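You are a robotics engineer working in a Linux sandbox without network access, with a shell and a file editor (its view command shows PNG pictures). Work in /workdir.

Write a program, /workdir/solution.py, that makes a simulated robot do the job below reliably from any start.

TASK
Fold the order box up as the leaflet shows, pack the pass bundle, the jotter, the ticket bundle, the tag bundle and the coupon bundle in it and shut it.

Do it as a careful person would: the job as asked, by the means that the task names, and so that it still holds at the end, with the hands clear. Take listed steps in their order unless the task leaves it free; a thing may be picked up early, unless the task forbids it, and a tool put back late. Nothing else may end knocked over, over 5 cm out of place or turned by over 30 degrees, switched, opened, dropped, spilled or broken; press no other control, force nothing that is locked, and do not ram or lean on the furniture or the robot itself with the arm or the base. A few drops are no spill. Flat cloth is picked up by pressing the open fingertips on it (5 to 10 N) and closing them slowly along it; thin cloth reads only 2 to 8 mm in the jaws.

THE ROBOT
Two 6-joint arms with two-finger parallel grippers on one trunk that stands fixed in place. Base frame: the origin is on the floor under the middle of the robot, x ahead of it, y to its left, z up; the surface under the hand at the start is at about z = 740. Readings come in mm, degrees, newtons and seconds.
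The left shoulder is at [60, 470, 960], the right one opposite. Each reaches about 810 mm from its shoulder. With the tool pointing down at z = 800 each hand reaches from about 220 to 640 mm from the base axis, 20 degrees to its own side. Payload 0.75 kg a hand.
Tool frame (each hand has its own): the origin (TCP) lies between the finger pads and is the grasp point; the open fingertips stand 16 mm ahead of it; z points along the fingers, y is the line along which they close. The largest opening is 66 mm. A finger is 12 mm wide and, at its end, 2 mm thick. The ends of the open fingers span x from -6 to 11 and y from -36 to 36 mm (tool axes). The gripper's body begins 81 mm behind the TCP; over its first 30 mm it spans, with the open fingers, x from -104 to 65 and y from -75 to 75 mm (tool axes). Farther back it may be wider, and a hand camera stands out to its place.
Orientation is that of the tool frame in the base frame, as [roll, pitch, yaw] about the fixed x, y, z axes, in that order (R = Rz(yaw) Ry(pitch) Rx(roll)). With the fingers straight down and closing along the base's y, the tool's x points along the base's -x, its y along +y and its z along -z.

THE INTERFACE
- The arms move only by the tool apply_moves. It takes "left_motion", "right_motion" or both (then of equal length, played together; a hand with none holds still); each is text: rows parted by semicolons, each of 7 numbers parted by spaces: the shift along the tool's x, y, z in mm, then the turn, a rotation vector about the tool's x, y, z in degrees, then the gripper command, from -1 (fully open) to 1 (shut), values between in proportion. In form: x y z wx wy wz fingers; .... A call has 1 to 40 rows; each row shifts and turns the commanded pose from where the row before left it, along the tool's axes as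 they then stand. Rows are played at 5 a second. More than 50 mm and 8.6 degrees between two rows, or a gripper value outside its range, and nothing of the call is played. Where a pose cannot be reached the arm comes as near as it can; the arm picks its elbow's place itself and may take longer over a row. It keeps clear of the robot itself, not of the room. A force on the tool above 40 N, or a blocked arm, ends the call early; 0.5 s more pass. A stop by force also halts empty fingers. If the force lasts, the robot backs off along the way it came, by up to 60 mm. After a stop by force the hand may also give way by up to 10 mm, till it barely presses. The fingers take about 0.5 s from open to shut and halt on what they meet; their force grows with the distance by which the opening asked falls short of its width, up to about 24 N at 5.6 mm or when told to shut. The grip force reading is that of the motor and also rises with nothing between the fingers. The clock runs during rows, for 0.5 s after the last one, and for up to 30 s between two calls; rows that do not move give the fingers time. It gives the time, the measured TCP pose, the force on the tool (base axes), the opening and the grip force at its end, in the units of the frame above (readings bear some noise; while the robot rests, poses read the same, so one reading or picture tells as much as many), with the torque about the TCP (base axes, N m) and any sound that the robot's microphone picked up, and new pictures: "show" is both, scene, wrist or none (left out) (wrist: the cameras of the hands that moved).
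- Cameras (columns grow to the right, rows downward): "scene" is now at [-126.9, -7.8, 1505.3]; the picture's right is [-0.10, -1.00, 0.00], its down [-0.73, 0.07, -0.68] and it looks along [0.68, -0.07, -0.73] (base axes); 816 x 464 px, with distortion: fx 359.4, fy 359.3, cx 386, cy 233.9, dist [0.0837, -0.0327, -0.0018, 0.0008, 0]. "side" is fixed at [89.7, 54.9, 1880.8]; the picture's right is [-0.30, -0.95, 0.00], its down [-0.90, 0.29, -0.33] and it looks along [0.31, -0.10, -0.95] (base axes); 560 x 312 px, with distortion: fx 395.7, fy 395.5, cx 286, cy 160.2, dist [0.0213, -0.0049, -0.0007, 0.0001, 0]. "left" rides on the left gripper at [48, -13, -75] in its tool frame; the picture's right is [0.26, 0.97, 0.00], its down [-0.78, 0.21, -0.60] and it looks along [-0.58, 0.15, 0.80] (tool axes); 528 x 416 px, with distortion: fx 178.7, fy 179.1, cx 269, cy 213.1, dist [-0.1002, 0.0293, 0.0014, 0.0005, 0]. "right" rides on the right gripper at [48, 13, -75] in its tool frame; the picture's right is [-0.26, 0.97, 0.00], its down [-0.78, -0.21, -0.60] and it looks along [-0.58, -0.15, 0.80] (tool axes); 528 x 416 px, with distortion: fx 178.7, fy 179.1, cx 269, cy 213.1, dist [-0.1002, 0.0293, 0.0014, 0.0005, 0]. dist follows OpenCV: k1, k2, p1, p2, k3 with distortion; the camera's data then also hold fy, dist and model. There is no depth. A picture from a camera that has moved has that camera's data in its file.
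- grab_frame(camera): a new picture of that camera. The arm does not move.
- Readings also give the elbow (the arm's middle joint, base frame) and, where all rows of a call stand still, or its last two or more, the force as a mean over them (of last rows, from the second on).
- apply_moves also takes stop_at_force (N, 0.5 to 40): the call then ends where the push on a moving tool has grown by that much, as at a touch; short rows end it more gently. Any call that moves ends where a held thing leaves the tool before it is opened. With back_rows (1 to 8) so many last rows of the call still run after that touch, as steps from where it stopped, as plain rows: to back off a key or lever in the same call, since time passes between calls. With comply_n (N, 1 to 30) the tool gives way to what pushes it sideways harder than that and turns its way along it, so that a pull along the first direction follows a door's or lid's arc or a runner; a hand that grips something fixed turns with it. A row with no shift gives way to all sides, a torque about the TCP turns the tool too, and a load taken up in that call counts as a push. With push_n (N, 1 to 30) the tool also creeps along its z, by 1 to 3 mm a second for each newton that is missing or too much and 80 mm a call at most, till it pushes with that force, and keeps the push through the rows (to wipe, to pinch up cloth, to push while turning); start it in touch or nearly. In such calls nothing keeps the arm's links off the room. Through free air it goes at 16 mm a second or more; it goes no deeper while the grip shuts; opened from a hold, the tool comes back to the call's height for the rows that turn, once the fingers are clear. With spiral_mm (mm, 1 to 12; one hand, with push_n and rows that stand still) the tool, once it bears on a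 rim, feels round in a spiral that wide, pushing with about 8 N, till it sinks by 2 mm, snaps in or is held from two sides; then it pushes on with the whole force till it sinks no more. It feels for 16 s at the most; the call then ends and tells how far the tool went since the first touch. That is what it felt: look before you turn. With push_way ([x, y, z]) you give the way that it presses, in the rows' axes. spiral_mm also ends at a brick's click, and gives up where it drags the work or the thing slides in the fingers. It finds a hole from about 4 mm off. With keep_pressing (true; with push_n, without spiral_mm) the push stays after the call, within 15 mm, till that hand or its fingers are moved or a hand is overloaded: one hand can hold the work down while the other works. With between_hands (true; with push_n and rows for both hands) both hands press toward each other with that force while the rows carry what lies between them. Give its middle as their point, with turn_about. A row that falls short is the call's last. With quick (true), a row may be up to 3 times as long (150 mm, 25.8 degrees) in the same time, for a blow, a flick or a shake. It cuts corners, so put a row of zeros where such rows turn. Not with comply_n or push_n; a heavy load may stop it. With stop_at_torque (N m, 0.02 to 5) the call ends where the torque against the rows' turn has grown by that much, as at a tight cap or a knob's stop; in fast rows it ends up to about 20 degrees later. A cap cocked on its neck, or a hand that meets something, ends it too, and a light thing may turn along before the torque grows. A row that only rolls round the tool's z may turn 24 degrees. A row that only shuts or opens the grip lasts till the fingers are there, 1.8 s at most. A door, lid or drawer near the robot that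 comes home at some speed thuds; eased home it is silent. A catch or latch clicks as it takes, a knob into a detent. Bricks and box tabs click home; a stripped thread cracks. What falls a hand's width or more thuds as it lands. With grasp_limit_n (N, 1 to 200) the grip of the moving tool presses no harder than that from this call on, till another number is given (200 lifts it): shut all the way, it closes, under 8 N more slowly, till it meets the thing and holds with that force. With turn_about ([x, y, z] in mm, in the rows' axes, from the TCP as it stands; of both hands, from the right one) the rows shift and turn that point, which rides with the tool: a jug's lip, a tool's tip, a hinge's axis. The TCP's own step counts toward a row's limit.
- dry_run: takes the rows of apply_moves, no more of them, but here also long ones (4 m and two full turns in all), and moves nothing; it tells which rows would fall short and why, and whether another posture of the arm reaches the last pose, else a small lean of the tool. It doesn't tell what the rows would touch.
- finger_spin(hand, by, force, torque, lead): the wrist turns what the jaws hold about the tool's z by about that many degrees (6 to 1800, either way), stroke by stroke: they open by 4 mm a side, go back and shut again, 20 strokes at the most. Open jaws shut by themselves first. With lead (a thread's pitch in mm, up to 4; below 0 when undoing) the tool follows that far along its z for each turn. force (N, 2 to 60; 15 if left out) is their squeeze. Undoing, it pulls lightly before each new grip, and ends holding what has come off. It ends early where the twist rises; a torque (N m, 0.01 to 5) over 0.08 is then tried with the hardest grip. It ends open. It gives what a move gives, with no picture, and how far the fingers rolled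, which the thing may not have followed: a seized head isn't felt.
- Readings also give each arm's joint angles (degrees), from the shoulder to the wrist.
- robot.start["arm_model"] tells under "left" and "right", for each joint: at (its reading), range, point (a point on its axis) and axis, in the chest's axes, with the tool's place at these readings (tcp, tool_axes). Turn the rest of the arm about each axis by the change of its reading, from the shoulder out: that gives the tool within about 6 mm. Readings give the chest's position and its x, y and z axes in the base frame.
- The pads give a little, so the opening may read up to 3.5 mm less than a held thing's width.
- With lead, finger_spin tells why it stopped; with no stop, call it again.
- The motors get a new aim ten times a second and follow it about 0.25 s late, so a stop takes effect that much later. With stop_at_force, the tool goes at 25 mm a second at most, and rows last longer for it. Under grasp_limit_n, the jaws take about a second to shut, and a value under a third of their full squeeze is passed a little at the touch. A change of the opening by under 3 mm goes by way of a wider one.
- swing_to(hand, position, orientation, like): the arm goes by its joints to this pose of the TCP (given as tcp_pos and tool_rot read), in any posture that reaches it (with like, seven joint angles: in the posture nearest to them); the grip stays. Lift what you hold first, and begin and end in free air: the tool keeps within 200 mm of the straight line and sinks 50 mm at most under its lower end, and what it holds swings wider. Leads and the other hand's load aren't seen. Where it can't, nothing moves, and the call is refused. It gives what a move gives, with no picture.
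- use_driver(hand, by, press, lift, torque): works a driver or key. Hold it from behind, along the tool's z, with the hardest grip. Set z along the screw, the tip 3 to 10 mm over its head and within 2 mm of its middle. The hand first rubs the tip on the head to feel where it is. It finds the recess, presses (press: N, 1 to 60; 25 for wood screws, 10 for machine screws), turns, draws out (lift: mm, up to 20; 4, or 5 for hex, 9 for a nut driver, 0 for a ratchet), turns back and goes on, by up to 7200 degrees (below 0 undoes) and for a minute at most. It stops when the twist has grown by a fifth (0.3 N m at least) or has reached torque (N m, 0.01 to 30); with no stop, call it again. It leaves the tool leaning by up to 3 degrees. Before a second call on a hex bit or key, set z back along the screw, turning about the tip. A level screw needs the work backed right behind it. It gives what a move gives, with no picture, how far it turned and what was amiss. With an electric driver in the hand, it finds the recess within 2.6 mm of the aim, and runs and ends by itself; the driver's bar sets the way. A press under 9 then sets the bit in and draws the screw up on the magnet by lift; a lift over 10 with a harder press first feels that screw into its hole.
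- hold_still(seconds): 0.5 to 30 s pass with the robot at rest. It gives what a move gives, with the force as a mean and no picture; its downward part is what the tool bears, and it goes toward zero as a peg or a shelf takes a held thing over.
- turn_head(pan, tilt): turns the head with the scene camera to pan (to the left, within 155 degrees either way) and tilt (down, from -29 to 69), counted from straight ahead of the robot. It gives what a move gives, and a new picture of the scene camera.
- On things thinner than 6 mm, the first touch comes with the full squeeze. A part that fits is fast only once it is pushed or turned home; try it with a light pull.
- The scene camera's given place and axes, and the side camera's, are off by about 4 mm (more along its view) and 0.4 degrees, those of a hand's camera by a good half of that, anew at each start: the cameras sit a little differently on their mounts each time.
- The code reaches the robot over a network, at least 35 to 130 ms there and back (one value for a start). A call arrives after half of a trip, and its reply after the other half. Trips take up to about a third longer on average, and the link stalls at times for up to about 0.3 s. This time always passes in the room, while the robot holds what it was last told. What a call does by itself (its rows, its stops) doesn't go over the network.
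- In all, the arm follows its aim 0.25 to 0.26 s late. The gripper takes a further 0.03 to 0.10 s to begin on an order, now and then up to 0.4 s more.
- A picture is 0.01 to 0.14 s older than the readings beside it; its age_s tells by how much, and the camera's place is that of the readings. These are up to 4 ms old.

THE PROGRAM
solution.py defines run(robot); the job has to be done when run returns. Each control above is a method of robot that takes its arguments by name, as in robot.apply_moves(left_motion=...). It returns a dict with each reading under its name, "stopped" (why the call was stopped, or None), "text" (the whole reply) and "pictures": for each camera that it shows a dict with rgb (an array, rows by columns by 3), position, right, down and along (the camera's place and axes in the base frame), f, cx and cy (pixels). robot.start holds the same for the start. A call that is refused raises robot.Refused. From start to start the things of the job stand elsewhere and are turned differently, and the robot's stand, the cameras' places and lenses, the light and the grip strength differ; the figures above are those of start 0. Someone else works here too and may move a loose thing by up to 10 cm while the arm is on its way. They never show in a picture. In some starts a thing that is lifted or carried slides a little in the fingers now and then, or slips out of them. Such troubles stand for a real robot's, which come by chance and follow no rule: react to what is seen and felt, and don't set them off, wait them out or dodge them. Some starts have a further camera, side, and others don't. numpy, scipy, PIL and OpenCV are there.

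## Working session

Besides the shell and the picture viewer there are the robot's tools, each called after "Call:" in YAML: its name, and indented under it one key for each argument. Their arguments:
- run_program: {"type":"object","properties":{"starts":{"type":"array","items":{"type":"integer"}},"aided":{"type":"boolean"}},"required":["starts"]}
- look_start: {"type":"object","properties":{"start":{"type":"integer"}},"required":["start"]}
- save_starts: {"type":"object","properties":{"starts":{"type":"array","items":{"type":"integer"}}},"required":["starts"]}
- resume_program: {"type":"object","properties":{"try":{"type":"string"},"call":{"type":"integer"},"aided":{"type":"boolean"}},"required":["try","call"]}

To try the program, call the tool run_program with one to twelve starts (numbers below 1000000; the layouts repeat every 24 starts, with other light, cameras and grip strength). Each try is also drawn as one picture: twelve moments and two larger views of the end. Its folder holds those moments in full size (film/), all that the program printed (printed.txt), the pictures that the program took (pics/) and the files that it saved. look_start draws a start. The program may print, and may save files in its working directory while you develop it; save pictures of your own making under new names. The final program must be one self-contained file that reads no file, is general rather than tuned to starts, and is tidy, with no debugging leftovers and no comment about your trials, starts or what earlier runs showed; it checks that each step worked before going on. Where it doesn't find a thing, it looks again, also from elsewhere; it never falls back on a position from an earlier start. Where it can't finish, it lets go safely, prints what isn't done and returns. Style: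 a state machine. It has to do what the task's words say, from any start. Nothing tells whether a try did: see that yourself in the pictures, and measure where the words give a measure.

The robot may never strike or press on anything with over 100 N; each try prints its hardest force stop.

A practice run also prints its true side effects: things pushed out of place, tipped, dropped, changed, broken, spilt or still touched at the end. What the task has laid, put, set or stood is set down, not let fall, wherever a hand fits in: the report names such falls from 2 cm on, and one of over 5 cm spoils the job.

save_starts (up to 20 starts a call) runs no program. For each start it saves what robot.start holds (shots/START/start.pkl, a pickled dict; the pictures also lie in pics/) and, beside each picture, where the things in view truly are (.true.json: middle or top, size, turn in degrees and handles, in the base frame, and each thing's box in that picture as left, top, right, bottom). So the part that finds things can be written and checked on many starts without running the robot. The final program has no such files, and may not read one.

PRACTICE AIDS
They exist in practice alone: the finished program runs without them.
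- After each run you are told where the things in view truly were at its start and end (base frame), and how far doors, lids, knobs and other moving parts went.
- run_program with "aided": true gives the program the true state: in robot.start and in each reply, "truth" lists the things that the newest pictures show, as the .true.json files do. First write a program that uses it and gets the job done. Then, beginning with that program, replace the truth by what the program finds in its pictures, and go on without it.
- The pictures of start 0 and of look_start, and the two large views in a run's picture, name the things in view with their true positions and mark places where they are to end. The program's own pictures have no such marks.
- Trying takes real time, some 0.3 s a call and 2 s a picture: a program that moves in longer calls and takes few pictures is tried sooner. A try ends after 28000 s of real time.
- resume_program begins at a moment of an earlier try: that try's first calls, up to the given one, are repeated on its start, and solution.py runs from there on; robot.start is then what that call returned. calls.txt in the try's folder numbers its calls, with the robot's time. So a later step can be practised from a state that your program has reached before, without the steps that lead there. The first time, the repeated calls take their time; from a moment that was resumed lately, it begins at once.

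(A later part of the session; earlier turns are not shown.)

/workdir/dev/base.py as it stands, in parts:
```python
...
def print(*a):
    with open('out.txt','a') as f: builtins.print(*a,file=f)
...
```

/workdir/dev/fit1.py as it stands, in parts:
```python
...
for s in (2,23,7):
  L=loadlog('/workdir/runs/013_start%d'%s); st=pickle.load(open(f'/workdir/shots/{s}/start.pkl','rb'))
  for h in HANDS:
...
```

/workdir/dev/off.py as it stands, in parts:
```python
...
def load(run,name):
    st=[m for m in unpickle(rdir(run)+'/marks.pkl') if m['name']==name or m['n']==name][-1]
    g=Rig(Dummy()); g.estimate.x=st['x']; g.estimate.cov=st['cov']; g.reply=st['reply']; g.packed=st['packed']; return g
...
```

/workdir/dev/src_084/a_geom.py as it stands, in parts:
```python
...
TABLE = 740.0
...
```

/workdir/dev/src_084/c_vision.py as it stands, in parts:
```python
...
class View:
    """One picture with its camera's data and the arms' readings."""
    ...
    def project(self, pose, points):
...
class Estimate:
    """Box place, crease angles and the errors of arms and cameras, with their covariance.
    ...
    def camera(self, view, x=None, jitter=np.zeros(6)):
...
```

```bash
cd /workdir && cat src/g_pack.py src/c_wbundles.py
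```

```text
# ------------------------------------------------------ handling the bundles

BERTHS = {      # x, y and yaw in the box's frame, the height of what the bundle rests on, and the play along x
    "pass bundle": (39, 18, 90, CARD, 11),
    "jotter": (39, 18, 90, CARD + BUNDLE_HEIGHT, 11),
    "ticket bundle": (-42, 18, 90, CARD, 11),
    "tag bundle": (-42, 18, 90, CARD + BUNDLE_HEIGHT, 11),
    "coupon bundle": (-3, -61, 0, CARD, 35),
}
TABLE_TILES = [vec(x, y) for x in (340, 600) for y in (-520, -260, 0, 260, 520)]
SURE = 0.4
CLEARANCE = 25.0
GRIP_HEIGHT = 2.5


class Bundle:
    """Where a bundle lies: x, y and yaw, and the height of what it rests on."""

    def __init__(self, name, place, floor=0.0):
        self.name, self.place, self.floor = name, place, floor
        self.length, self.width = BUNDLES[name][:2]

    def distance(self, points):
        """The least level distance of the points from the bundle."""
        local = abs((points[:, :2] - self.place[:2]) @ rz(self.place[2])[:2, :2]) - (self.length / 2, self.width / 2)
        return (np.linalg.norm(np.maximum(local, 0), axis=1) + np.minimum(local.max(1), 0)).min()

    def points(self):
        grid = np.stack(np.meshgrid(*[np.linspace(-0.5, 0.5, 7)] * 2), -1).reshape(-1, 2) * (self.length, self.width)
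        return self.place[:2] + grid @ rz(self.place[2])[:2, :2].T

    def grip(self, lean, flip, reverse, shift, tilt=0):
        """The open gripper astride the bundle."""
        along = rz(self.place[2] + reverse)
        height = TABLE + self.floor + GRIP_HEIGHT + 5 * np.sin(lean * RAD) + 0.2 * abs(tilt)
        point = vec(*self.place[:2], height) + along @ vec(shift + 5 * np.tan(lean * RAD), 0, 0)
        return at_tip(point, along @ rx(tilt) @ ry(-lean) @ DOWN @ rz(flip), min(self.width + 15, WIDEST))


def berth(rig, name):
    x, y, yaw, floor, _ = BERTHS[name]
    return Bundle(name, vec(*box_point(rig, x, y, 0)[:2], rig.estimate.x[2] + yaw), floor)


def in_tray(rig, point):
    """How far the point lies inside the tray's walls (below zero: outside)."""
    local = abs((point[:2] - rig.estimate.x[:2]) @ box_axes(rig)[:2, :2]) - (SIDE_X, WALL_Y)
    return -np.linalg.norm(np.maximum(local, 0)) - min(local.max(), 0)


def floor_under(rig, name, place):
    """The height of what a bundle at this place rests on."""
    for other in rig.bundles.values():
        if other.name != name and other.floor < BUNDLE_HEIGHT and other.distance(place[None]) < -3:
            return other.floor + BUNDLE_HEIGHT
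    above = vec(*place[:2], TABLE + 300)
    return CARD if np.isfinite(card_depth(rig.estimate.frames(), above, -UP[None])[0]) else 0.0


def see_bundle(rig, view, name, centres, reach=132, floor=0.0, yaws=range(-180, 180, 12)):
    """The bundle as this view shows it near one of the centres, on the table or on the card; else None."""
    near_card = [centre for centre in centres if in_tray(rig, centre) > -300 - reach]
    found = [spot_bundle(rig.estimate, view, name, around, reach, yaws, floor=floor, ground=ground)
             for around, ground in ((centres, ON_TABLE), (near_card, ON_CARD)) if around]
    place, score = max(found, key=lambda pair: pair[1])
    rival = max(match_bundle(rig.estimate, view, other, place, 12, 3.0, place[2] + vec(0, 180), floor, ground)[1]
                for other in BUNDLES if other != name for ground in (ON_TABLE, ON_CARD))
    say("  see", name, view.camera, place, "%.2f rival %.2f" % (score, rival), [round(float(f[1]), 2) for f in found], errs(rig, name, place))
    return Bundle(name, place, floor_under(rig, name, place)) if score > max(SURE, rival) else None


def find_bundles(rig, names):
    """Unless the places of these bundles are known, look for the loose ones: from the head, then with the hands' cameras."""
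    def missing():
        return [name for name in names if name not in rig.bundles]

    def search(view, wanted, centres):
        for name in wanted:
            bundle = see_bundle(rig, view, name, centres)
            if bundle:
                rig.bundles[name] = bundle

    if missing():
        rest(rig)
        search(rig.view("scene"), [name for name in BUNDLES if name not in rig.packed], TABLE_TILES)
    for hand, x, y in (("left", 430, 380), ("right", 430, -400), ("left", *rig.estimate.x[:2]),
                       ("right", 560, -330), ("left", 560, 300), ("right", 330, -220), ("left", 330, 250)):
        if missing():
            target = vec(x, y, TABLE)
            travel(rig, {hand: looking(hand, target, 300, 12, heading(hand, target)), OTHER[hand]: rest_pose(OTHER[hand])})
            search(rig.view(hand), missing(), [target[:2] + corner for corner in product((-125, 125), repeat=2)])
    if missing():
        raise Trouble("the %s is nowhere to be seen" % missing()[0])


def crowding(rig, bundle, grip):
    """By how much the fingers, astride the bundle, would come too near to the other bundles."""
    tips = np.array([grip.tip(finger) - grip.axes[:, 2] * back for finger in (-1, 1) for back in (0, 14)])
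    return max([11 - other.distance(tips) for other in rig.bundles.values()
                if other.name != bundle.name and other.floor > bundle.floor - 8] + [0])


def transfers(rig, bundle, target):
    """The best hand for taking the bundle to the target, with its score and its two grips."""
    ways = []
    for lean, flip, reverse, shift, tilt in product((0, 10, 20), (0, 180), (0, 180), (0, -15, 15), (0, -5, 5)):
        grip = bundle.grip(lean, flip, reverse, shift, tilt)
        cost = lean / 4 + abs(shift) / 4 + abs(tilt) + crowding(rig, bundle, grip)
        for leave in (target.grip(lean, flip, turned, shift) for turned in (0, 180)):
            ways.append((cost + crowding(rig, target, leave), [grip, leave, hover(leave, 66 - target.floor)]))
    best = {}
    for hand in HANDS:
        swivel = lambda poses: np.ptp([joint_angles(hand, p.position, p.axes)[5] for p in poses])
        options = [(cost + swivel(poses) / 100, poses) for cost, poses in ways
                   if min(reach_margin(hand, p.position, p.axes) for p in poses) > 2]
        best[hand] = ranked(rig.estimate, hand, options, 12)[0] if options else (-99, None)
    hand = max(HANDS, key=lambda hand: best[hand][0])
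    return (hand, *best[hand])


def look_closely(rig, hand, bundle, pose):
    """Go over the pose and see the bundle from there; its old place no longer counts."""
    del rig.bundles[bundle.name]
    travel(rig, {hand: within_reach(hand, hover(pose, 85)).but(gap=WIDEST), OTHER[hand]: rest_pose(OTHER[hand])}, 100)
    return see_bundle(rig, rig.view(hand), bundle.name, [bundle.place], floor=bundle.floor)


def feel_down(rig, hand, pose):
    """Lower the hand till it bears on something; gives how far above the pose it comes to rest."""
    rig.move({hand: [hover(pose, 8), pose.but(-UP, force=(0, 0, -5))]}, speed=3)
    return rig.now(hand).position[2] - pose.position[2]


def draw_aside(rig, bundle, target):
    """Press the fingertips on a bundle that lies where it cannot be gripped and draw it to where it can."""
    hand = "left" if bundle.place[1] > 0 else "right"
    top = vec(*bundle.place[:2], TABLE + bundle.floor + BUNDLE_HEIGHT)
    things = np.vstack([card_spheres(rig.estimate.frames())[:, :2]]
                       + [other.points() for other in rig.bundles.values() if other.name != bundle.name])

    def worth(shift):
        way = [Bundle(bundle.name, bundle.place + shift * t, bundle.floor) for t in (0.3, 0.6, 1)]
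        room = min(step.distance(things) for step in way)
        remoteness = np.linalg.norm(way[-1].place[:2] - (400, 400 * SIDE_OF[hand]))
        return max(transfers(rig, way[-1], target)[1], -25) + 2 * min(room, 10) - remoteness / 8

    shift = max((rz(angle) @ vec(length, 0, 0) for angle in range(0, 360, 30) for length in (40, 75)), key=worth)
    starts = {lean: resting_on(top, leaning(heading(hand, top), lean), 14, 9) for lean in (0, 15, 30, 40, 50)}
    drag = vec(0, 0, -9) + 5 * unit(shift)
    poses = choose(rig, {hand: [(lean / 5, [start, start.but(force=drag), start.but(shift, force=drag)])
                                for lean, start in starts.items()]})[hand]
    say("  draw", bundle.name, shift)
    seen = look_closely(rig, hand, bundle, poses[0])
    if not seen:
        return
    if np.linalg.norm((seen.place - bundle.place)[:2]) > 15:
        rig.bundles[bundle.name] = seen
        return
    poses = [pose.but((seen.place - bundle.place) * (1, 1, 0)) for pose in poses]
    travel(rig, {hand: hover(poses[0], 20)}, 60)
    height = feel_down(rig, hand, poses[0])
    rig.move({hand: [pose.but(UP * height) for pose in poses]}, speed=10)
    rig.move({hand: [hover(poses[-1], 0), hover(poses[-1], 30)]}, speed=10)


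def take_bundle(rig, hand, bundle, grip):
    """Feel for the floor beside the bundle and close the fingers on it just above."""
    travel(rig, {hand: hover(grip, 25)}, 60)
    rig.trim(hand)
    height = feel_down(rig, hand, hover(grip, -GRIP_HEIGHT))
    say("  touch %.1f" % height, rig.reply[hand + "_wrist_force"])
    if height > 9.5:
        raise Trouble("a finger came down on something beside the %s" % bundle.name)
    grip = hover(grip, height if bundle.floor < BUNDLE_HEIGHT else 4)
    rig.move({hand: [grip, grip, grip.but(gap=bundle.width - 9)]}, wait=2)
    if abs(rig.reply[hand + "_finger_gap"] - bundle.width + 1) > 3.5:
        raise Trouble("the fingers did not close on the %s" % bundle.name)
    rig.carried = hand, rig.goal(hand)


def carry_way(rig, hand, start, end):
    """Poses from one grip to the other: low over the table, and into the tray from its side, just over the wall."""
    def lifted(pose):
        clear = -in_tray(rig, pose.tip()) if rig.estimate.angle("front") > 45 else np.inf
        height = TABLE + GRIP_HEIGHT + np.interp(clear, (60, 78), (66, 30))
        return within_reach(hand, pose.but(UP * (height - pose.tip()[2]), gap=start.gap, force=(0, 0, 1)))
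    inner, outer = sorted((in_tray(rig, pose.tip()) for pose in (start, end)), reverse=True)
    gate = [box_point(rig, 210 * SIDE_OF[hand], 0, 0)[:2]] if inner > 0 and outer < -130 else []
    return [lifted(pose) for pose in (start, *transit(hand, start, end, gate, 18))]


def put_bundle(rig, hand, bundle, grip, target, leave):
    """Carry the bundle over, allow for how it then sits in the fingers, and set it down."""
    way = carry_way(rig, hand, rig.goal(hand), leave)
    low = max(next((k for k, pose in enumerate(way) if pose.tip()[2] > TABLE + 45), len(way)), 1)
    rig.move({hand: way[:low]}, speed=25, carrying=True)
    now = rig.now(hand)
    turned = now.axes @ grip.axes.T
    middle = now.position + turned @ (vec(*bundle.place[:2], TABLE + bundle.floor) - grip.position)
    lengthwise = unit(now.axes[:, 0] * (1, 1, 0))
    yaw = bundle.place[2] + np.arctan2(turned[1, 0], turned[0, 0]) / RAD
    held = see_bundle(rig, rig.view(hand), bundle.name, [middle], 24, middle[2] - TABLE, [yaw])
    slid = (held.place - middle)[:2] @ lengthwise[:2] if held else 0
    say("  slid %.1f" % slid)
    shifted = leave.but(-slid * unit(leave.axes[:, 0] * (1, 1, 0)))
    if abs(slid) > 7 and crowding(rig, target, shifted) < crowding(rig, target, leave) + 1:
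        leave = shifted
    leave = leave.but(gap=way[0].gap)
    rig.move({hand: carry_way(rig, hand, way[low - 1], leave)}, speed=22, carrying=True)
    if in_tray(rig, target.place) > 0:
        confirm_box(rig)
    rig.move({hand: [hover(leave, 22)]}, speed=22, carrying=True)
    rig.trim(hand, (0.6, 0.6, 0))
    rig.move({hand: [hover(leave, 14), hover(leave, 7)]}, speed=8, carrying=True)
    rig.move({hand: [leave.but(force=(0, 0, -3))]}, speed=3)
    say("  down", rig.now(hand).position - leave.position)
    free = leave.but(gap=bundle.width + 6)
    rig.carried = None
    rig.move({hand: [free]}, wait=2)
    rig.move({hand: [hover(free, 20), hover(free, 55 - target.floor),
                     within_reach(hand, hover(free, 95 - target.floor).but(gap=WIDEST))]}, speed=15, wait=1)


def back_off(rig):
    """Set down whatever is held, open the fingers and take both hands up and away."""
    if rig.carried and rig.reply[rig.carried[0] + "_grip_force"] > 5 < rig.reply[rig.carried[0] + "_finger_gap"]:
        hand, grip = rig.carried
        rig.carried = None
        rig.move({hand: carry_way(rig, hand, rig.goal(hand).but(gap=grip.gap), grip) + [grip.but(force=(0, 0, -3))]}, speed=10)
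    rig.carried = None
    for hand in HANDS:
        pose = rig.goal(hand).but(force=(0, 0, 0))
        rig.move({hand: [pose, *[pose.but(gap=min(rig.now(hand).gap + 10, WIDEST))] * 2]}, grasp_limit_n=FULL_GRIP)
        rig.move({hand: [within_reach(hand, withdrawn(rig.goal(hand), np.clip(TABLE + 100 - pose.tip()[2], 40, 100)))]}, speed=15)


def move_bundle(rig, name, target):
    """Take the bundle to the target and see where it has come to lie; or, if it has moved, only see that."""
    bundle = rig.bundles[name]
    hand, score, grips = transfers(rig, bundle, target)
    say("  transfer", bundle.name, hand, round(score))
    if score < -8:
        draw_aside(rig, bundle, target)
        return
    seen = look_closely(rig, hand, bundle, grips[0])
    if not seen:
        return
    taker, score, grips = transfers(rig, seen, target)
    if np.linalg.norm((seen.place - bundle.place)[:2]) < 25 and taker == hand and score >= -8:
        take_bundle(rig, hand, seen, grips[0])
        put_bundle(rig, hand, seen, grips[0], target, grips[1])
        yaw = seen.place[2] + rotvec(grips[1].axes @ grips[0].axes.T)[2]
        yaw = target.place[2] + 180 * round((yaw - target.place[2]) / 180)
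        seen = see_bundle(rig, rig.view(hand), name, [target.place], 40, target.floor, [yaw])
    if seen:
        rig.bundles[name] = seen


def swept_by(rig, places):
    """Points of the table that the box covers on its way to these places."""
    way = [rig.estimate.x[PLACE]]
    for place in places:
        way += slide_places(way[-1], place)
    card = np.vstack([card_spheres(panel_frames(place, rig.estimate.x[ANGLES])) for place in way[::2] + way[-1:]])
    return card[card[:, 2] < TABLE + 45, :2]


def parking_place(rig, name, swept):
    """A place on the table, clear of the box's way and of the other bundles, where the bundle is easily taken again."""
    bundle = rig.bundles[name]
    others = np.vstack([other.points() for other in rig.bundles.values() if other.name != name])
    options = []
    for hand, ys in (("left", range(260, 521, 20)), ("right", range(-490, -199, 20))):
        for x, y, swivel in product(range(270, 591, 20), ys, (0, -45, 45, 90)):
            span = np.linalg.norm((x, y) - SHOULDER[hand][:2])
            cost = np.linalg.norm((x, y) - bundle.place[:2]) / 15 + max(span - 460, 260 - span, 0) / 5 + abs(swivel) / 15
            if (y > 0) == (bundle.place[1] > 0):
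                options.append((cost, Bundle(name, vec(x, y, heading(hand, vec(x, y, 0)) + swivel))))
    best = np.inf, None
    for cost, place in sorted(options, key=lambda pair: pair[0]):
        if cost < best[0]:
            cost += 2 * (max(CLEARANCE + 15 - place.distance(swept), 0) + max(30 - place.distance(others), 0))
            best = min(best, (cost, place), key=lambda pair: pair[0])
    say("  park", name, best[1].place, round(best[0]))
    return best[1]
# ----------------------------------------------------- seeing the bundles
# Colours are differences from the table's, on the scales of log_colours().

BUNDLE_HEIGHT = 16.0
BUNDLES = {
    "pass bundle": (89, 51, (-0.28, 0.02, -0.05, 0.12)),
    "jotter": (89, 51, (0.04, 0.02, 0.13, 0.2)),
    "ticket bundle": (90, 45, (0.13, -0.36, -0.02, 0.12)),
    "tag bundle": (80, 45, (0.46, 0.52, 0.02, 0.12)),
    "coupon bundle": (80, 40, (0.03, 0.44, -0.08, 0.12)),
}
BAND_COLOUR = (0.46, 0.22, -0.07, 0.03)
ON_TABLE = (0, 0, -0.03, 0.07), (1, 1, 1, 0.8)            # the ground's colour, and the scales' weights
ON_CARD = (0.5, 0.14, -0.45, 0), (1, 1, 0.35, 0)


def log_colours(rgb, cell):
    """Warmth, greenness, lightness and fine print; a colour cast only adds a constant to them."""
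    r, g, b = np.moveaxis(np.log(rgb + 10), -1, 0)
    light = (r + g + b) / 3
    size = 2 * int(5 / cell) + 1
    strokes = cv2.morphologyEx(light, cv2.MORPH_BLACKHAT, np.ones((size, size), np.uint8))
    return np.stack([r - b, 1.2 * (2 * g - r - b), 0.8 * (light + strokes),
                     cv2.GaussianBlur(np.minimum(3 * strokes, 0.5), (0, 0), 4 / cell)])


def bundle_regions(name, offsets, cell, parallax):
    """Soft masks of the ground round a bundle, its top, its band and the sides that show, in its own axes."""
    length, width, _ = BUNDLES[name]

    def patch(middle, *half):
        return np.clip((half - abs(offsets - middle)) / cell + 0.5, 0, 1).prod(-1)

    top, band = patch(0, length / 2, width / 2), patch((0.277 * length, 0), 0.1 * length, width / 2)
    whole, around = (np.max([patch(t * parallax, length / 2 + rim, width / 2 + rim) for t in (0, 0.5, 1)], 0)
                     for rim in (0, 10))
    return np.float32([around - whole, top - band, band, whole - top])


def match_bundle(estimate, view, name, centre, reach, cell, yaws, floor=0.0, ground=ON_TABLE):
    """The place (x, y, yaw) within reach of the centre where the bundle matches best, and how well (0 to 1)."""
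    eye = estimate.camera(view)[0]
    parallax = (eye[:2] - centre[:2]) * min(BUNDLE_HEIGHT / (eye[2] - TABLE - floor), 0.2)
    pad = int((68 + np.linalg.norm(parallax)) / cell)
    xs, ys = (c + cell * np.arange(-int(reach / cell) - pad, int(reach / cell) + pad + 1) for c in centre[:2])
    rgb, seen = top_view(estimate, view, TABLE + floor + BUNDLE_HEIGHT, xs, ys)
    seen &= cv2.blur(rgb.mean(2), (3, 3)) > 0.18 * np.percentile(view.light, 75)
    colours = log_colours(rgb, cell) * seen * np.reshape(ground[1], (4, 1, 1))
    shape = [next_fast_len(n) for n in seen.shape]
    layers = rfft2(np.float32([seen, (colours**2).sum(0), *colours]), shape)
    colour = BUNDLES[name][2]
    palette = np.float32([ground[0], colour, BAND_COLOUR, (*colour[:2], colour[2] - 0.3, 0.15)]) * np.float32(ground[1])
    expected = palette[1:3] - palette[0]
    offsets = np.stack(np.meshgrid(*[cell * np.arange(pad, -pad - 1, -1)] * 2, indexing="ij"), -1)
    best = vec(*centre[:2], 0), 0.0
    for yaw in yaws:
        own = rz(yaw)[:2, :2]
        regions = bundle_regions(name, offsets @ own, cell, parallax @ own)
        sums = irfft2(rfft2(regions, shape)[:, None] * layers, shape)[..., 2 * pad:len(xs), 2 * pad:len(ys)]
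        counts, count = sums[:, 0], sums[:, 0].sum(0) + 1
        shown, drawn = sums[:, 2:].sum(0), np.tensordot(palette.T, counts, 1)
        shared = np.tensordot(palette, sums[:, 2:], 2) - (shown * drawn).sum(0) / count
        spread = sums[:, 1].sum(0) + np.tensordot((palette**2).sum(1), counts, 1) - (shown**2 + drawn**2).sum(0) / count
        means = sums[:3, 2:] / (counts[:3, None] + 1)
        steps = means[1:] - means[0]
        likeness = np.tensordot(expected, steps, 2) / np.sqrt((expected**2).sum() * (steps**2).sum((0, 1)) + 1e-6)
        visible = np.min(counts[:3] / regions[:3].sum((1, 2))[:, None, None], 0)
        scores = 2 * shared / (spread + 0.1) * np.maximum(likeness, 0)**4 * np.clip(visible / 0.45, 0, 1)
        i, j = np.unravel_index(scores.argmax(), scores.shape)
        if scores[i, j] > best[1]:
            best = vec(xs[i + pad], ys[j + pad], yaw), scores[i, j]
    return best


def spot_bundle(estimate, view, name, centres, reach, yaws, **where):
    """Search coarsely round each of the centres, then finely."""
    place, _ = max((match_bundle(estimate, view, name, centre, reach, 4.0, yaws, **where) for centre in centres),
                   key=lambda found: found[1])
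    return match_bundle(estimate, view, name, place, 7, 1.0, place[2] + np.arange(-12, 13, 2), **where)
```

```bash
cd /workdir && cat src/e_plan.py src/d_arm.py
```

```text
# ---------------------------------------------------------- choosing poses

SIDE_OF = {"left": 1, "right": -1}
OTHER = {"left": "right", "right": "left"}
PLATE_X, PLATE_Z = 185.0, 846.0       # the robot's own deck, with the margin that it keeps
LEAFLET_X, LEAFLET_Y = 598.0, 320.0


def box_axes(rig):
    return rz(rig.estimate.x[2])


def box_point(rig, x, y, z):
    return vec(*rig.estimate.x[:2], TABLE) + box_axes(rig) @ vec(x, y, z)


def lid_slope(rig):
    return rig.estimate.angle("back") + rig.estimate.angle("lid")


def pointing(closing, lean=(0, 0, 0)):
    """Tool axes with y along the closing line, pointing down, then turned by the lean."""
    y = unit(np.array(closing, float))
    return turn(lean) @ np.array([np.cross(y, -UP), y, -UP]).T


def heading(hand, point):
    d = point - SHOULDER[hand]
    return np.arctan2(d[1], d[0]) / RAD


def leaning(direction, lean):
    """Tool axes with the fingers pointing down and, by the lean, along the direction."""
    return rz(direction) @ ry(-lean) @ DOWN


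def resting_on(point, axes, gap, force):
    """The pose in which the lowest corner of the fingertips lies level with the point."""
    return at_tip(point + UP * 5 * abs(axes[2, 0]), axes, gap, 0, (0, 0, -force))


def looking(hand, target, distance, tilt, direction, roll=0):
    """A pose from which the hand's camera sees the target just beside the fingers."""
    axes = leaning(direction, tilt) @ rz(roll)
    sight = axes @ unit(vec(-0.2, 0.08 * SIDE_OF[hand], 1))
    eye = target - sight * distance
    return within_reach(hand, Pose(eye - axes @ vec(48, -13 * SIDE_OF[hand], -75), axes, WIDEST))


def spheres_of(poses, fingers=True):
    """The gripper's spheres in the room for each of the poses."""
    every = []
    for pose in poses:
        local = np.vstack([hand_spheres(pose.gap), (45, 0, -90, 23)])
        local = local[local[:, 2] < (99 if fingers else -60)]
        every.append(np.c_[pose.position + local[:, :3] @ pose.axes.T, local[:, 3]])
    return np.vstack(every)


def gap_between(a, b):
    return (cdist(a[:, :3], b[:, :3]) - a[:, 3:] - b[:, 3]).min()


def forearm_spheres(hand, poses):
    spheres = []
    for pose in poses:
        elbow, wrist = chain(hand, joint_angles(hand, pose.position, pose.axes))[2][2:4]
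        spheres += [(*(wrist + (elbow - wrist) * t), 40) for t in (0, 0.15, 0.3, 0.45)]
    return np.array(spheres)


def card_spheres(frames):
    return np.vstack([np.c_[origin + PANELS[name].grid @ axes.T, np.full(len(PANELS[name].grid), 2)]
                      for name, (axes, origin) in frames.items()])


def lid_spheres(estimate):
    return card_spheres({name: frame for name, frame in estimate.frames().items() if "lid" in (name, PANELS[name].parent)})


def freedom(hand, poses):
    """The least room (in mm, reach counted alike) that the gripper's body has from the fixed things along the poses."""
    x, y, z, radius = spheres_of(poses, fingers=False).T
    deck = np.hypot(np.maximum(x - PLATE_X, 0), np.maximum(z - PLATE_Z, 0)) - radius
    leaflet = np.maximum((LEAFLET_X + 0.55 * (z - TABLE) - x) * 0.87, abs(y) - LEAFLET_Y) - radius
    reach = min(reach_margin(hand, pose.position, pose.axes) for pose in poses)
    return min(deck.min(), leaflet.min(), (z - TABLE - radius).min(), 3 * reach - 9, 8 * reach - 24)


def card_room(hand, poses, card, fingers=True):
    return gap_between(np.vstack([spheres_of(poses, fingers), forearm_spheres(hand, poses)]), card)


def ranked(estimate, hand, ways, enough=20):
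    """(score, poses) for each way, given as (cost, poses); the best first."""
    card = card_spheres(estimate.frames())
    scored = [(min(freedom(hand, poses), card_room(hand, poses, card, False), enough) - cost, poses) for cost, poses in ways]
    return sorted(scored, key=lambda pair: -pair[0])


def choose(rig, ways, creases={}):
    """One of its ways for each hand, such that they have most room from each other and from the box with these creases."""
    best = {}
    for hand, options in ways.items():
        best[hand] = [option for option in ranked(rig.estimate.supposing(creases), hand, options)[:12] if option[0] > -12]
        if not best[hand]:
            raise Cramped("the %s hand has no room" % hand)
    if len(best) == 1:
        say("  choose", {h: round(o[0][0]) for h, o in best.items()})
        return {hand: options[0][1] for hand, options in best.items()}
    shapes = {hand: [spheres_of(poses) for _, poses in options] for hand, options in best.items()}
    pairs = [(left[0] + right[0] + 2 * min(gap_between(a, b), 25), left[1], right[1])
             for left, a in zip(best["left"], shapes["left"]) for right, b in zip(best["right"], shapes["right"])]
    _, left, right = max(pairs, key=lambda pair: pair[0])
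    say("  choose", round(_), round(gap_between(spheres_of(left), spheres_of(right))))
    return {"left": left, "right": right}


def within_reach(hand, pose):
    """The pose, drawn toward the shoulder if the arm would have to stretch for it."""
    wrist = pose.position - pose.axes[:, 2] * HAND - SHOULDER[hand]
    return pose.but(-unit(wrist * (1, 1, 0)) * max(np.linalg.norm(wrist) - 590, 0))


def transit(hand, start, end, corners=(), step=39):
    """Poses along straight lines by way of the corners (x, y), with the tool turning as the joints would turn it."""
    a, b = (joint_angles(hand, pose.position, pose.axes) for pose in (start, end))
    points = np.array([start.position[:2], *corners, end.position[:2]])
    lengths = np.r_[0, np.cumsum(np.linalg.norm(np.diff(points, axis=0), axis=1) + 1e-3)]
    count = 1 + int(max(abs(b - a).max() / 30, lengths[-1] / step))
    poses = []
    for t in np.union1d(np.arange(1, count) / count, lengths[1:-1] / lengths[-1]):
        x, y = (np.interp(t * lengths[-1], lengths, column) for column in points.T)
        z = start.position[2] + (end.position[2] - start.position[2]) * t
        poses.append(within_reach(hand, Pose((x, y, z), chain(hand, a + (b - a) * t)[1], end.gap)))
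    return poses + [end]


def travel(rig, targets, height=130):
    """Take the hands up, across and down to the targets: the fingertips at least so high, and over the lid if need be."""
    lid = lid_spheres(rig.estimate)

    def across(hand, height):
        start, end = (within_reach(hand, pose.but(UP * max(TABLE + height - pose.tip()[2], 0), force=(0, 0, 0)))
                      for pose in (rig.goal(hand), targets[hand]))
        return [start, *transit(hand, start, end)]

    ways = {}
    for hand, target in targets.items():
        way = across(hand, height)
        if card_room(hand, way, lid) < min(card_room(hand, [way[0], way[-1]], lid) - 3, 30):
            way = across(hand, max(lid[:, 2].max() + 35 - TABLE, height))
        rig.arms[hand].trim[:] = 0
        if rig.arms[hand].adrift:
            rig.move({hand: way[:1]})
            rig.swing(hand, way[0])
        ways[hand] = way + [target]
    rig.move(ways, speed=40, spin=8)
# ------------------------------------------------------------------ moving

STIFFNESS = vec(1.0, 5.0, 3.5, 1.4, 1.8, 1.0)        # N m per degree
SAG = vec(0, 0.14, 0.14, 0.45, 0.45, 0)              # degrees per N m of weight
FRICTION = vec(0.14, 0.22, 0.12, 0.13, 0.13, 0.1)    # degrees of lag
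LOAD_FRICTION = vec(0.08, 0.08, 0.08, 0.08, 0.08, 0)  # further degrees per N m


class Trouble(Exception):
    """A step did not work out."""


class Stopped(Trouble):
    """The robot cut a move short."""


class Cramped(Trouble):
    """A hand cannot get to where it is needed."""


class Pose:
    """A true tool pose, with the opening and the force that the fingertips are to exert."""

    def __init__(self, position, axes, gap, force=(0, 0, 0)):
        self.position = np.array(position, float)
        self.axes = axes
        self.gap = gap
        self.force = np.array(force, float)

    def but(self, shift=(0, 0, 0), gap=None, force=None):
        return Pose(self.position + shift, self.axes, self.gap if gap is None else gap,
                    self.force if force is None else force)

    def toward(self, other, t):
        axes = self.axes @ turn(rotvec(self.axes.T @ other.axes) * t)
        mix = lambda a, b: a + (b - a) * t
        return Pose(mix(self.position, other.position), axes, mix(self.gap, other.gap),
                    mix(self.force, other.force))

    def tip(self, finger=0):
        return self.position + self.axes @ tip_offset(self.gap, finger)


def tip_offset(gap, finger):
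    """The end of a finger's pad (finger: -1, 1, or 0 for the middle) in the tool frame."""
    return vec(3, finger * gap / 2, FINGER_TIP)


def at_tip(point, axes, gap, finger=0, force=(0, 0, 0)):
    return Pose(point - axes @ tip_offset(gap, finger), axes, gap, force)


def weight_torques(hand, q):
    position, tool, points, axes = chain(hand, q)
    masses = [(1, 0.8, points[1] * 0.35 + points[2] * 0.65), (2, 0.32, points[2] * 0.65 + points[3] * 0.35),
              (3, 0.41, points[2] * 0.17 + points[3] * 0.83), (4, 0.115, points[3] + tool[:, 2] * 45),
              (5, 0.6, position + tool @ vec(-8, 0, -100))]
    torques = np.zeros(6)
    for link, mass, centre in masses:
        torques[:link + 1] += (np.cross(centre - points, -0.00981 * mass * UP) * axes).sum(1)[:link + 1]
    return torques


class Arm:
    """Turns wanted true poses into rows, making up for sag, friction and give."""

    def __init__(self, hand, estimate):
        self.hand = hand
        self.estimate = estimate
        self.goal = self.command = self.strain = None
        self.drag = np.zeros(6)
        self.trim = np.zeros(3)     # what is added to the wanted place because the tool fell short
        self.adrift = True          # whether the robot's commanded pose is known only roughly

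    def aim(self, pose):
        """The pose to command so that the tool comes to the wanted one."""
        q = self.estimate.reading(self.hand, pose.position + self.trim, pose.axes)
        position, tool, points, axes = chain(self.hand, q)
        levers = position + tool[:, 2] * FINGER_TIP - points
        push = (np.cross(levers, pose.force) * axes).sum(1) / 1000
        weight = weight_torques(self.hand, q)
        strain = q + push / STIFFNESS
        if self.strain is not None:
            self.drag = np.clip(self.drag + (strain - self.strain) / 0.15, -1, 1)
        self.strain = strain
        lag = self.drag * (FRICTION + LOAD_FRICTION * abs(push - weight))
        return chain(self.hand, strain - SAG * weight + lag)[:2]

    def restart(self, pose):
        """Take the arm to be at rest in this pose."""
        self.strain, self.drag, self.trim, self.adrift = None, np.zeros(6), np.zeros(3), True
        self.command, self.goal = self.aim(pose), pose

    def row(self, pose):
        """A row toward the pose, and whether it gets there."""
        target, start = Pose(*self.aim(pose), 0), Pose(*self.command, 0)
        count = 1 + int(max(np.linalg.norm(target.position - start.position) / 49,
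                            np.linalg.norm(rotvec(start.axes.T @ target.axes)) / 8.4))
        step = start.toward(target, 1 / count)
        self.command, self.goal = (step.position, step.axes), pose
        return np.r_[(step.position - start.position) @ start.axes, rotvec(start.axes.T @ step.axes),
                     np.clip(1 - 2 * pose.gap / WIDEST, -1, 1)], count == 1

    def route(self, poses, speed, spin):
        """The poses with steps filled in between them."""
        route, before = [], self.goal
        for pose in poses:
            count = 1 + int(max(np.linalg.norm(pose.position - before.position) / speed,
                                np.linalg.norm(rotvec(before.axes.T @ pose.axes)) / spin,
                                np.linalg.norm(pose.force - before.force) / 6) - 1e-6)
            route += [before.toward(pose, k / count) for k in range(1, count + 1)]
            before = pose
        return route


class Rig:
    """The robot with its two arms, its cameras and what they have shown."""

    def __init__(self, robot):
        self.robot = robot
        self.reply = robot.start
        self.estimate = Estimate()
        self.arms = {hand: Arm(hand, self.estimate) for hand in HANDS}
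        self.bundles = {}       # where each bundle was last seen
        self.packed = []
        self.carried = None     # the hand that holds a bundle, and the pose where it took it
        self.outcomes = [{}]    # the crease angles that the last step may have left
        self.focus = 0          # the y, in the box's frame, of the part that is being worked on
        self.clicks = self.pinches = 0
        self.heel = 0           # degrees by which a pinch is tipped to load its inner fingertip
        self.peaks = {}         # how far each crease has been bent

    def listen(self, reply):
        self.clicks += sum(line.count("click") for line in reply["text"].splitlines() if line.startswith("heard"))
        return reply

    def note(self, reply):
        self.reply = self.listen(reply)
        return reply

    def now(self, hand):
        """The tool's true pose, from the newest reading."""
        joints = joint_angles(hand, *read_pose(self.reply, hand))
        return Pose(*self.estimate.arm(hand, joints)[:2], self.reply[hand + "_finger_gap"])

    def goal(self, hand):
        return self.arms[hand].goal

    def shortfall(self, hand):
        return self.goal(hand).position - self.now(hand).position

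    def trim(self, hand, share=(1, 1, 0)):
        """Make up, from now on, for what the hand has come to rest off its goal."""
        self.arms[hand].trim += np.clip(self.shortfall(hand) * share, -8, 8)

    def swing(self, hand, pose):
        """Go to a pose in free air by the joints, which also tells where the command stands."""
        arm = self.arms[hand]
        arm.restart(pose.but(gap=self.reply[hand + "_finger_gap"]))
        position, axes = arm.command
        like = np.insert(joint_angles(hand, position, axes), 2, 0)
        if hand == "left":
            like *= (-1, 1, 1, 1, -1, 1, -1)
        orientation = Rotation.from_matrix(axes).as_euler("xyz", degrees=True)
        self.note(self.robot.swing_to(hand=hand, position=position.tolist(),
                                      orientation=orientation.tolist(), like=like.tolist()))
        arm.adrift = False

    def move(self, ways, speed=30, spin=6, wait=0, carrying=False, **options):
        """Take each hand through its list of poses, then stay for so many rows."""
        routes = {hand: self.arms[hand].route(poses, speed, spin) for hand, poses in ways.items()}
        for hand, route in routes.items():
            if min(reach_margin(hand, *chain(hand, self.estimate.reading(hand, p.position, p.axes))[:2])
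                   for p in route) < 0.5:
                raise Cramped("a pose is out of the %s hand's reach" % hand)
        done, length = 0, max(map(len, routes.values())) + wait
        while done < length:
            texts, reached = {hand: [] for hand in routes}, []
            while done < length and len(reached) < 40:
                rows = {hand: self.arms[hand].row(route[min(done, len(route) - 1)]) for hand, route in routes.items()}
                for hand, (row, _) in rows.items():
                    texts[hand].append(" ".join("%.4f" % v for v in row))
                done += all(there for _, there in rows.values())
                reached.append(done)
            reply = self.note(self.robot.apply_moves(
                **{hand + "_motion": ";".join(rows) for hand, rows in texts.items()}, **options))
            stop = reply["stopped"] or ("out of reach" if "out of reach" in reply["text"] else "")
            if stop:
                for hand in HANDS:
                    self.arms[hand].restart(self.now(hand))
                if carrying or "left the tool" not in stop:
                    raise Stopped(stop)
                row = re.search(r"row (\d+)", stop)
                done = min(reached[int(row[1]) - 1] if row else done, length - 1)

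    def view(self, camera):
        reply = self.listen(self.robot.grab_frame(camera=camera))
        return View(camera, reply["pictures"][camera], self.reply)
```

```bash
cd /workdir && cat src/a_geom.py; ls dev; cat dev/t23.py; cat dev/part.py
```

```text
import re
from collections import Counter, namedtuple
from itertools import product

import cv2
import numpy as np
from scipy.fft import irfft2, next_fast_len, rfft2
from scipy.ndimage import map_coordinates
from scipy.spatial.distance import cdist
from scipy.spatial.transform import Rotation

# ---------------------------------------------------------------- geometry
# Lengths are in mm, angles in degrees, forces in newtons.

HANDS = ("left", "right")
TABLE = 740.0
RAD = np.pi / 180


def vec(*values):
    return np.array(values, float)


def unit(v):
    return v / (np.linalg.norm(v, axis=-1, keepdims=True) + 1e-12)


def turn(rotvec):
    """Rotation matrix of a rotation vector."""
    return cv2.Rodrigues(np.asarray(rotvec, float) * RAD)[0]


def rotvec(matrix):
    return Rotation.from_matrix(matrix).as_rotvec() / RAD


def rx(angle):
    return turn([angle, 0, 0])


def ry(angle):
    return turn([0, angle, 0])


def rz(angle):
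    return turn([0, 0, angle])


def wrap(angle, period=360):
    return (angle + period / 2) % period - period / 2


UP = vec(0, 0, 1)
DOWN = ry(180)

# -------------------------------------------------------------- kinematics

SHOULDER = {"left": vec(60, 470, 960), "right": vec(60, -470, 960)}
UPPER_ARM, FOREARM, HAND, ELBOW_OFFSET = 305.94, 300.0, 199.7, 11.31
FINGER_TIP = 16.0
WIDEST = 66.0


def chain(hand, q):
    """TCP, tool axes, and a point on each joint's axis with its direction."""
    shoulder = SHOULDER[hand]
    waist = rz(q[0])
    elbow = shoulder + waist @ ry(q[1] + ELBOW_OFFSET)[:, 2] * UPPER_ARM
    fore = waist @ ry(q[1] + q[2])
    wrist = elbow + fore[:, 2] * FOREARM
    rolled = fore @ rz(q[3])
    tool = rolled @ ry(q[4]) @ rz(q[5])
    points = np.array([shoulder, shoulder, elbow, wrist, wrist, wrist])
    axes = np.array([UP, waist[:, 1], waist[:, 1], fore[:, 2], rolled[:, 1], tool[:, 2]])
    return wrist + tool[:, 2] * HAND, tool, points, axes


def joint_angles(hand, position, axes):
    """Inverse kinematics with the elbow up and the wrist not flipped."""
    d = position - axes[:, 2] * HAND - SHOULDER[hand]
    span = min(np.linalg.norm(d), UPPER_ARM + FOREARM - 0.2)
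    waist = np.arctan2(d[1], d[0]) / RAD
    lean = np.arctan2(np.hypot(d[0], d[1]), d[2])
    lean -= np.arccos((UPPER_ARM**2 + span**2 - FOREARM**2) / (2 * UPPER_ARM * span))
    bend = np.pi - np.arccos((UPPER_ARM**2 + FOREARM**2 - span**2) / (2 * UPPER_ARM * FOREARM))
    m = (rz(waist) @ ry((lean + bend) / RAD)).T @ axes
    wrist = vec(np.arctan2(m[1, 2], m[0, 2]), np.arccos(np.clip(m[2, 2], -1, 1)),
                np.arctan2(m[2, 1], -m[2, 0])) / RAD
    return np.r_[waist, lean / RAD - ELBOW_OFFSET, bend / RAD + ELBOW_OFFSET, wrist]


def reach_margin(hand, position, axes):
    """How far (roughly in degrees) a pose lies inside the arm's limits."""
    q = joint_angles(hand, position, axes)
    span = np.linalg.norm(position - axes[:, 2] * HAND - SHOULDER[hand])
    return min((604 - span) / 3, 70 - q[1], q[1] + 104, 178 - q[2], 126 - q[4], q[4] - 5,
               175 - abs(q[3]), 175 - abs(q[5]))


def read_pose(reply, hand):
    axes = Rotation.from_euler("xyz", reply[hand + "_tool_rot"], degrees=True).as_matrix()
    return np.array(reply[hand + "_tcp_pos"], float), axes


b.py
base.py
bt.py
e1.py
e10.py
e11.py
e12.py
e13.py
e14.py
e15.py
e16.py
e17.py
e18.py
e19.py
e2.py
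e20.py
e21.py
e22.py
e23.py
e24.py
e3.py
e4.py
e5.py
e6.py
e7.py
e8.py
e9.py
f.sh
fake.py
final.py
final_079.py
final_084.py
fit1.py
fit2.pkl
fit2.py
fit3.py
fit4.py
fit5.py
fit6.py
fit7.py
full.py
g.sh
harness.py
k.sh
kin.py
l.py
lint.py
m.py
mosaic.py
o.sh
off.py
old_e_steps.py
p1.py
part.py
ps.py
q.sh
r.sh
s.sh
src_055
src_056
src_059
src_065
src_068
src_069
src_078
src_079
src_084
src_old
sub.py
t1.py
t10.py
t11.py
t12.py
t13.py
t14.py
t15.py
t16.py
t17.py
t18.py
t19.py
t2.py
t20.py
t21.py
t22.py
t23.py
t3.py
t4.py
t5.py
t6.py
t7.py
t8.py
t9.py
u.py
v.py
w.py
exec(open('/workdir/dev/fake.py').read())
for place in ((385,12,-8),(398,0,-4),(372,25,-12),(398,25,-12),(372,0,-4)):
    print(place)
    g=FakeRig(place,{**WALLS,**FRONT_SHUT})
    choose(g,{'right':pinches(g,'flap')})
    g=FakeRig(place,{**WALLS,**FRONT_SHUT,'flap':10}); lift_lid(g); print(' lift',round(g.worst),round(g.near))
    g=FakeRig(place,{**WALLS,**FRONT_SHUT,'flap':10,'back':20,'lid':8}); push_back_up(g); print(' push',round(g.worst),round(g.near))
    for n in RIMS:
        g=FakeRig(place,{**WALLS,**FRONT_SHUT,'flap':10,'back':38,'lid':9}); turn_rim(g,n); print(' ',n,round(g.worst),round(g.near))
def experiment(g,st):
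    job=Job(g)
    if st: job.stages=job.stages[(['cal']+[s.title for s in STAGES]).index(st['name']):]; job.calibrated=True
    job.stages=job.stages[:COUNT]
    job.run('decide' if st else 'survey')
COUNT=3
```

```bash
cd /workdir && ls shots | tr '\n' ' '; echo; ls shots/0 shots/0/pics; python3 - <<'EOF'
import json,glob,collections
names=collections.Counter()
for s in range(24):
    for f in glob.glob(f'shots/{s}/pics/*.true.json')+glob.glob(f'shots/{s}/*.true.json'):
        d=json.load(open(f))
        L=d if isinstance(d,list) else d.get('things',d)
        for t in L:
            n=t['name'] if isinstance(t,dict) else t
            names[n]+=1
print(names)
EOF
cat dev/fake.py
```

```text
0 1 10 11 12 13 14 15 16 17 18 19 2 20 21 22 23 3 4 5 6 7 8 9 
shots/0:
pics
start.pkl

shots/0/pics:
000_left.json
000_left.png
000_left.true.json
000_right.json
000_right.png
000_right.true.json
000_scene.json
000_scene.png
000_scene.true.json
000_side.json
000_side.png
000_side.true.json
Counter({'order box': 96, 'pass bundle': 96, 'order box inside': 96, 'jotter': 96, 'ticket bundle': 96, 'tag bundle': 96, 'coupon bundle': 96, 'order box front wall': 88, 'order box right front ear': 88, 'order box right side': 84, 'order box right lid wing': 76, 'order box back wall': 76, 'order box wall top': 72, 'order box lid': 72, 'order box inner wall': 68, 'order box right back ear': 64, 'order box lid flap': 48, 'order box left front ear': 36, 'order box left lid wing': 36, 'order box left side': 28, 'order box left back ear': 28})
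import glob,sys,pickle
exec(''.join(open(f).read() for f in sorted(glob.glob('/workdir/src/[a-y]_*.py'))))
np.set_printoptions(precision=1,suppress=True,linewidth=200)
say=print; probe=mark=lambda *a,**k:None
confirm_box=lambda rig:None
class FakeRig(Rig):
    def __init__(s,place,angles):
        class R: start={}; Refused=KeyError
        super().__init__(R); s.estimate.x[PLACE]=place
        for n,a in angles.items(): s.estimate.x[slot(n)]=a
        for h in HANDS: s.arms[h].restart(rest_pose(h)); s.arms[h].adrift=False
        s.reply={h+k:v for h in HANDS for k,v in (('_finger_gap',3),('_grip_force',0),('_wrist_force',0))}; s.worst=99; s.near=999
    def now(s,h): return s.goal(h)
    def move(s,ways,speed=30,spin=6,wait=0,carrying=False,**o):
        routes={h:s.arms[h].route(p,speed,spin) for h,p in ways.items()}
        for h,r in routes.items():
            m=[reach_margin(h,p.position,p.axes) for p in r]; k=int(np.argmin(m))
            if m[k]<3: print('   TIGHT',h,round(m[k],1),r[k].tip(),joint_angles(h,r[k].position,r[k].axes),sys._getframe(1).f_code.co_name)
            s.worst=min(s.worst,m[k])
        for h,r in routes.items():
            fn=sys._getframe(1).f_code.co_name
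            if lid_slope(s)>8 and fn in('travel','put_bundle','take_bundle'):
                e=card_room(h,r,lid_spheres(s.estimate)); s.room=min(getattr(s,'room',99),e); f=freedom(h,r)
                if e<15 or f<0: print('   ROOM',h,round(e),round(f),fn,sys._getframe(1).f_lineno,end=' ')
        for k in range(max(map(len,routes.values()))):
            for h,r in routes.items(): s.arms[h].goal=r[min(k,len(r)-1)]
            s.near=min(s.near,gap_between(*[spheres_of([s.goal(h)]) for h in HANDS]))
WALLS={('side',-1):88,('side',1):88,**{e:84 for e in EARS}}
```

```bash
cd /workdir && cat > dev/t24.py <<'EOF'
exec(open('/workdir/dev/fake.py').read())
import json
from PIL import Image
tiles=[]
for s in range(24):
    st=pickle.load(open(f'/workdir/shots/{s}/start.pkl','rb'))
    v=View('scene',st['pictures']['scene'],st); e=Estimate()
    xs=np.arange(1000,450,-2.5); ys=np.arange(550,-700,-2.5)
    pts=np.stack([*np.meshgrid(xs,ys,indexing='ij'),np.full((len(xs),len(ys)),TABLE)],-1)
    px=v.project(e.camera(v),pts).astype(np.float32)
    im=cv2.remap(v.rgb,px[...,0],px[...,1],cv2.INTER_LINEAR).copy()
    for x in (600,700,800): cv2.line(im,(0,int((1000-x)/2.5)),(len(ys),int((1000-x)/2.5)),(0,0,255),1)
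    for y in (-320,0,320): cv2.line(im,(int((550-y)/2.5),0),(int((550-y)/2.5),len(xs)),(255,0,0),1)
    cv2.putText(im,str(s),(5,20),0,0.7,(255,255,0),2)
    tiles.append(im)
Image.fromarray(np.vstack([np.hstack(tiles[i*4:i*4+4]) for i in range(6)])).save('/workdir/pics/leaflets.png')
EOF
python3 dev/t24.py
```

```text
(no output)
```

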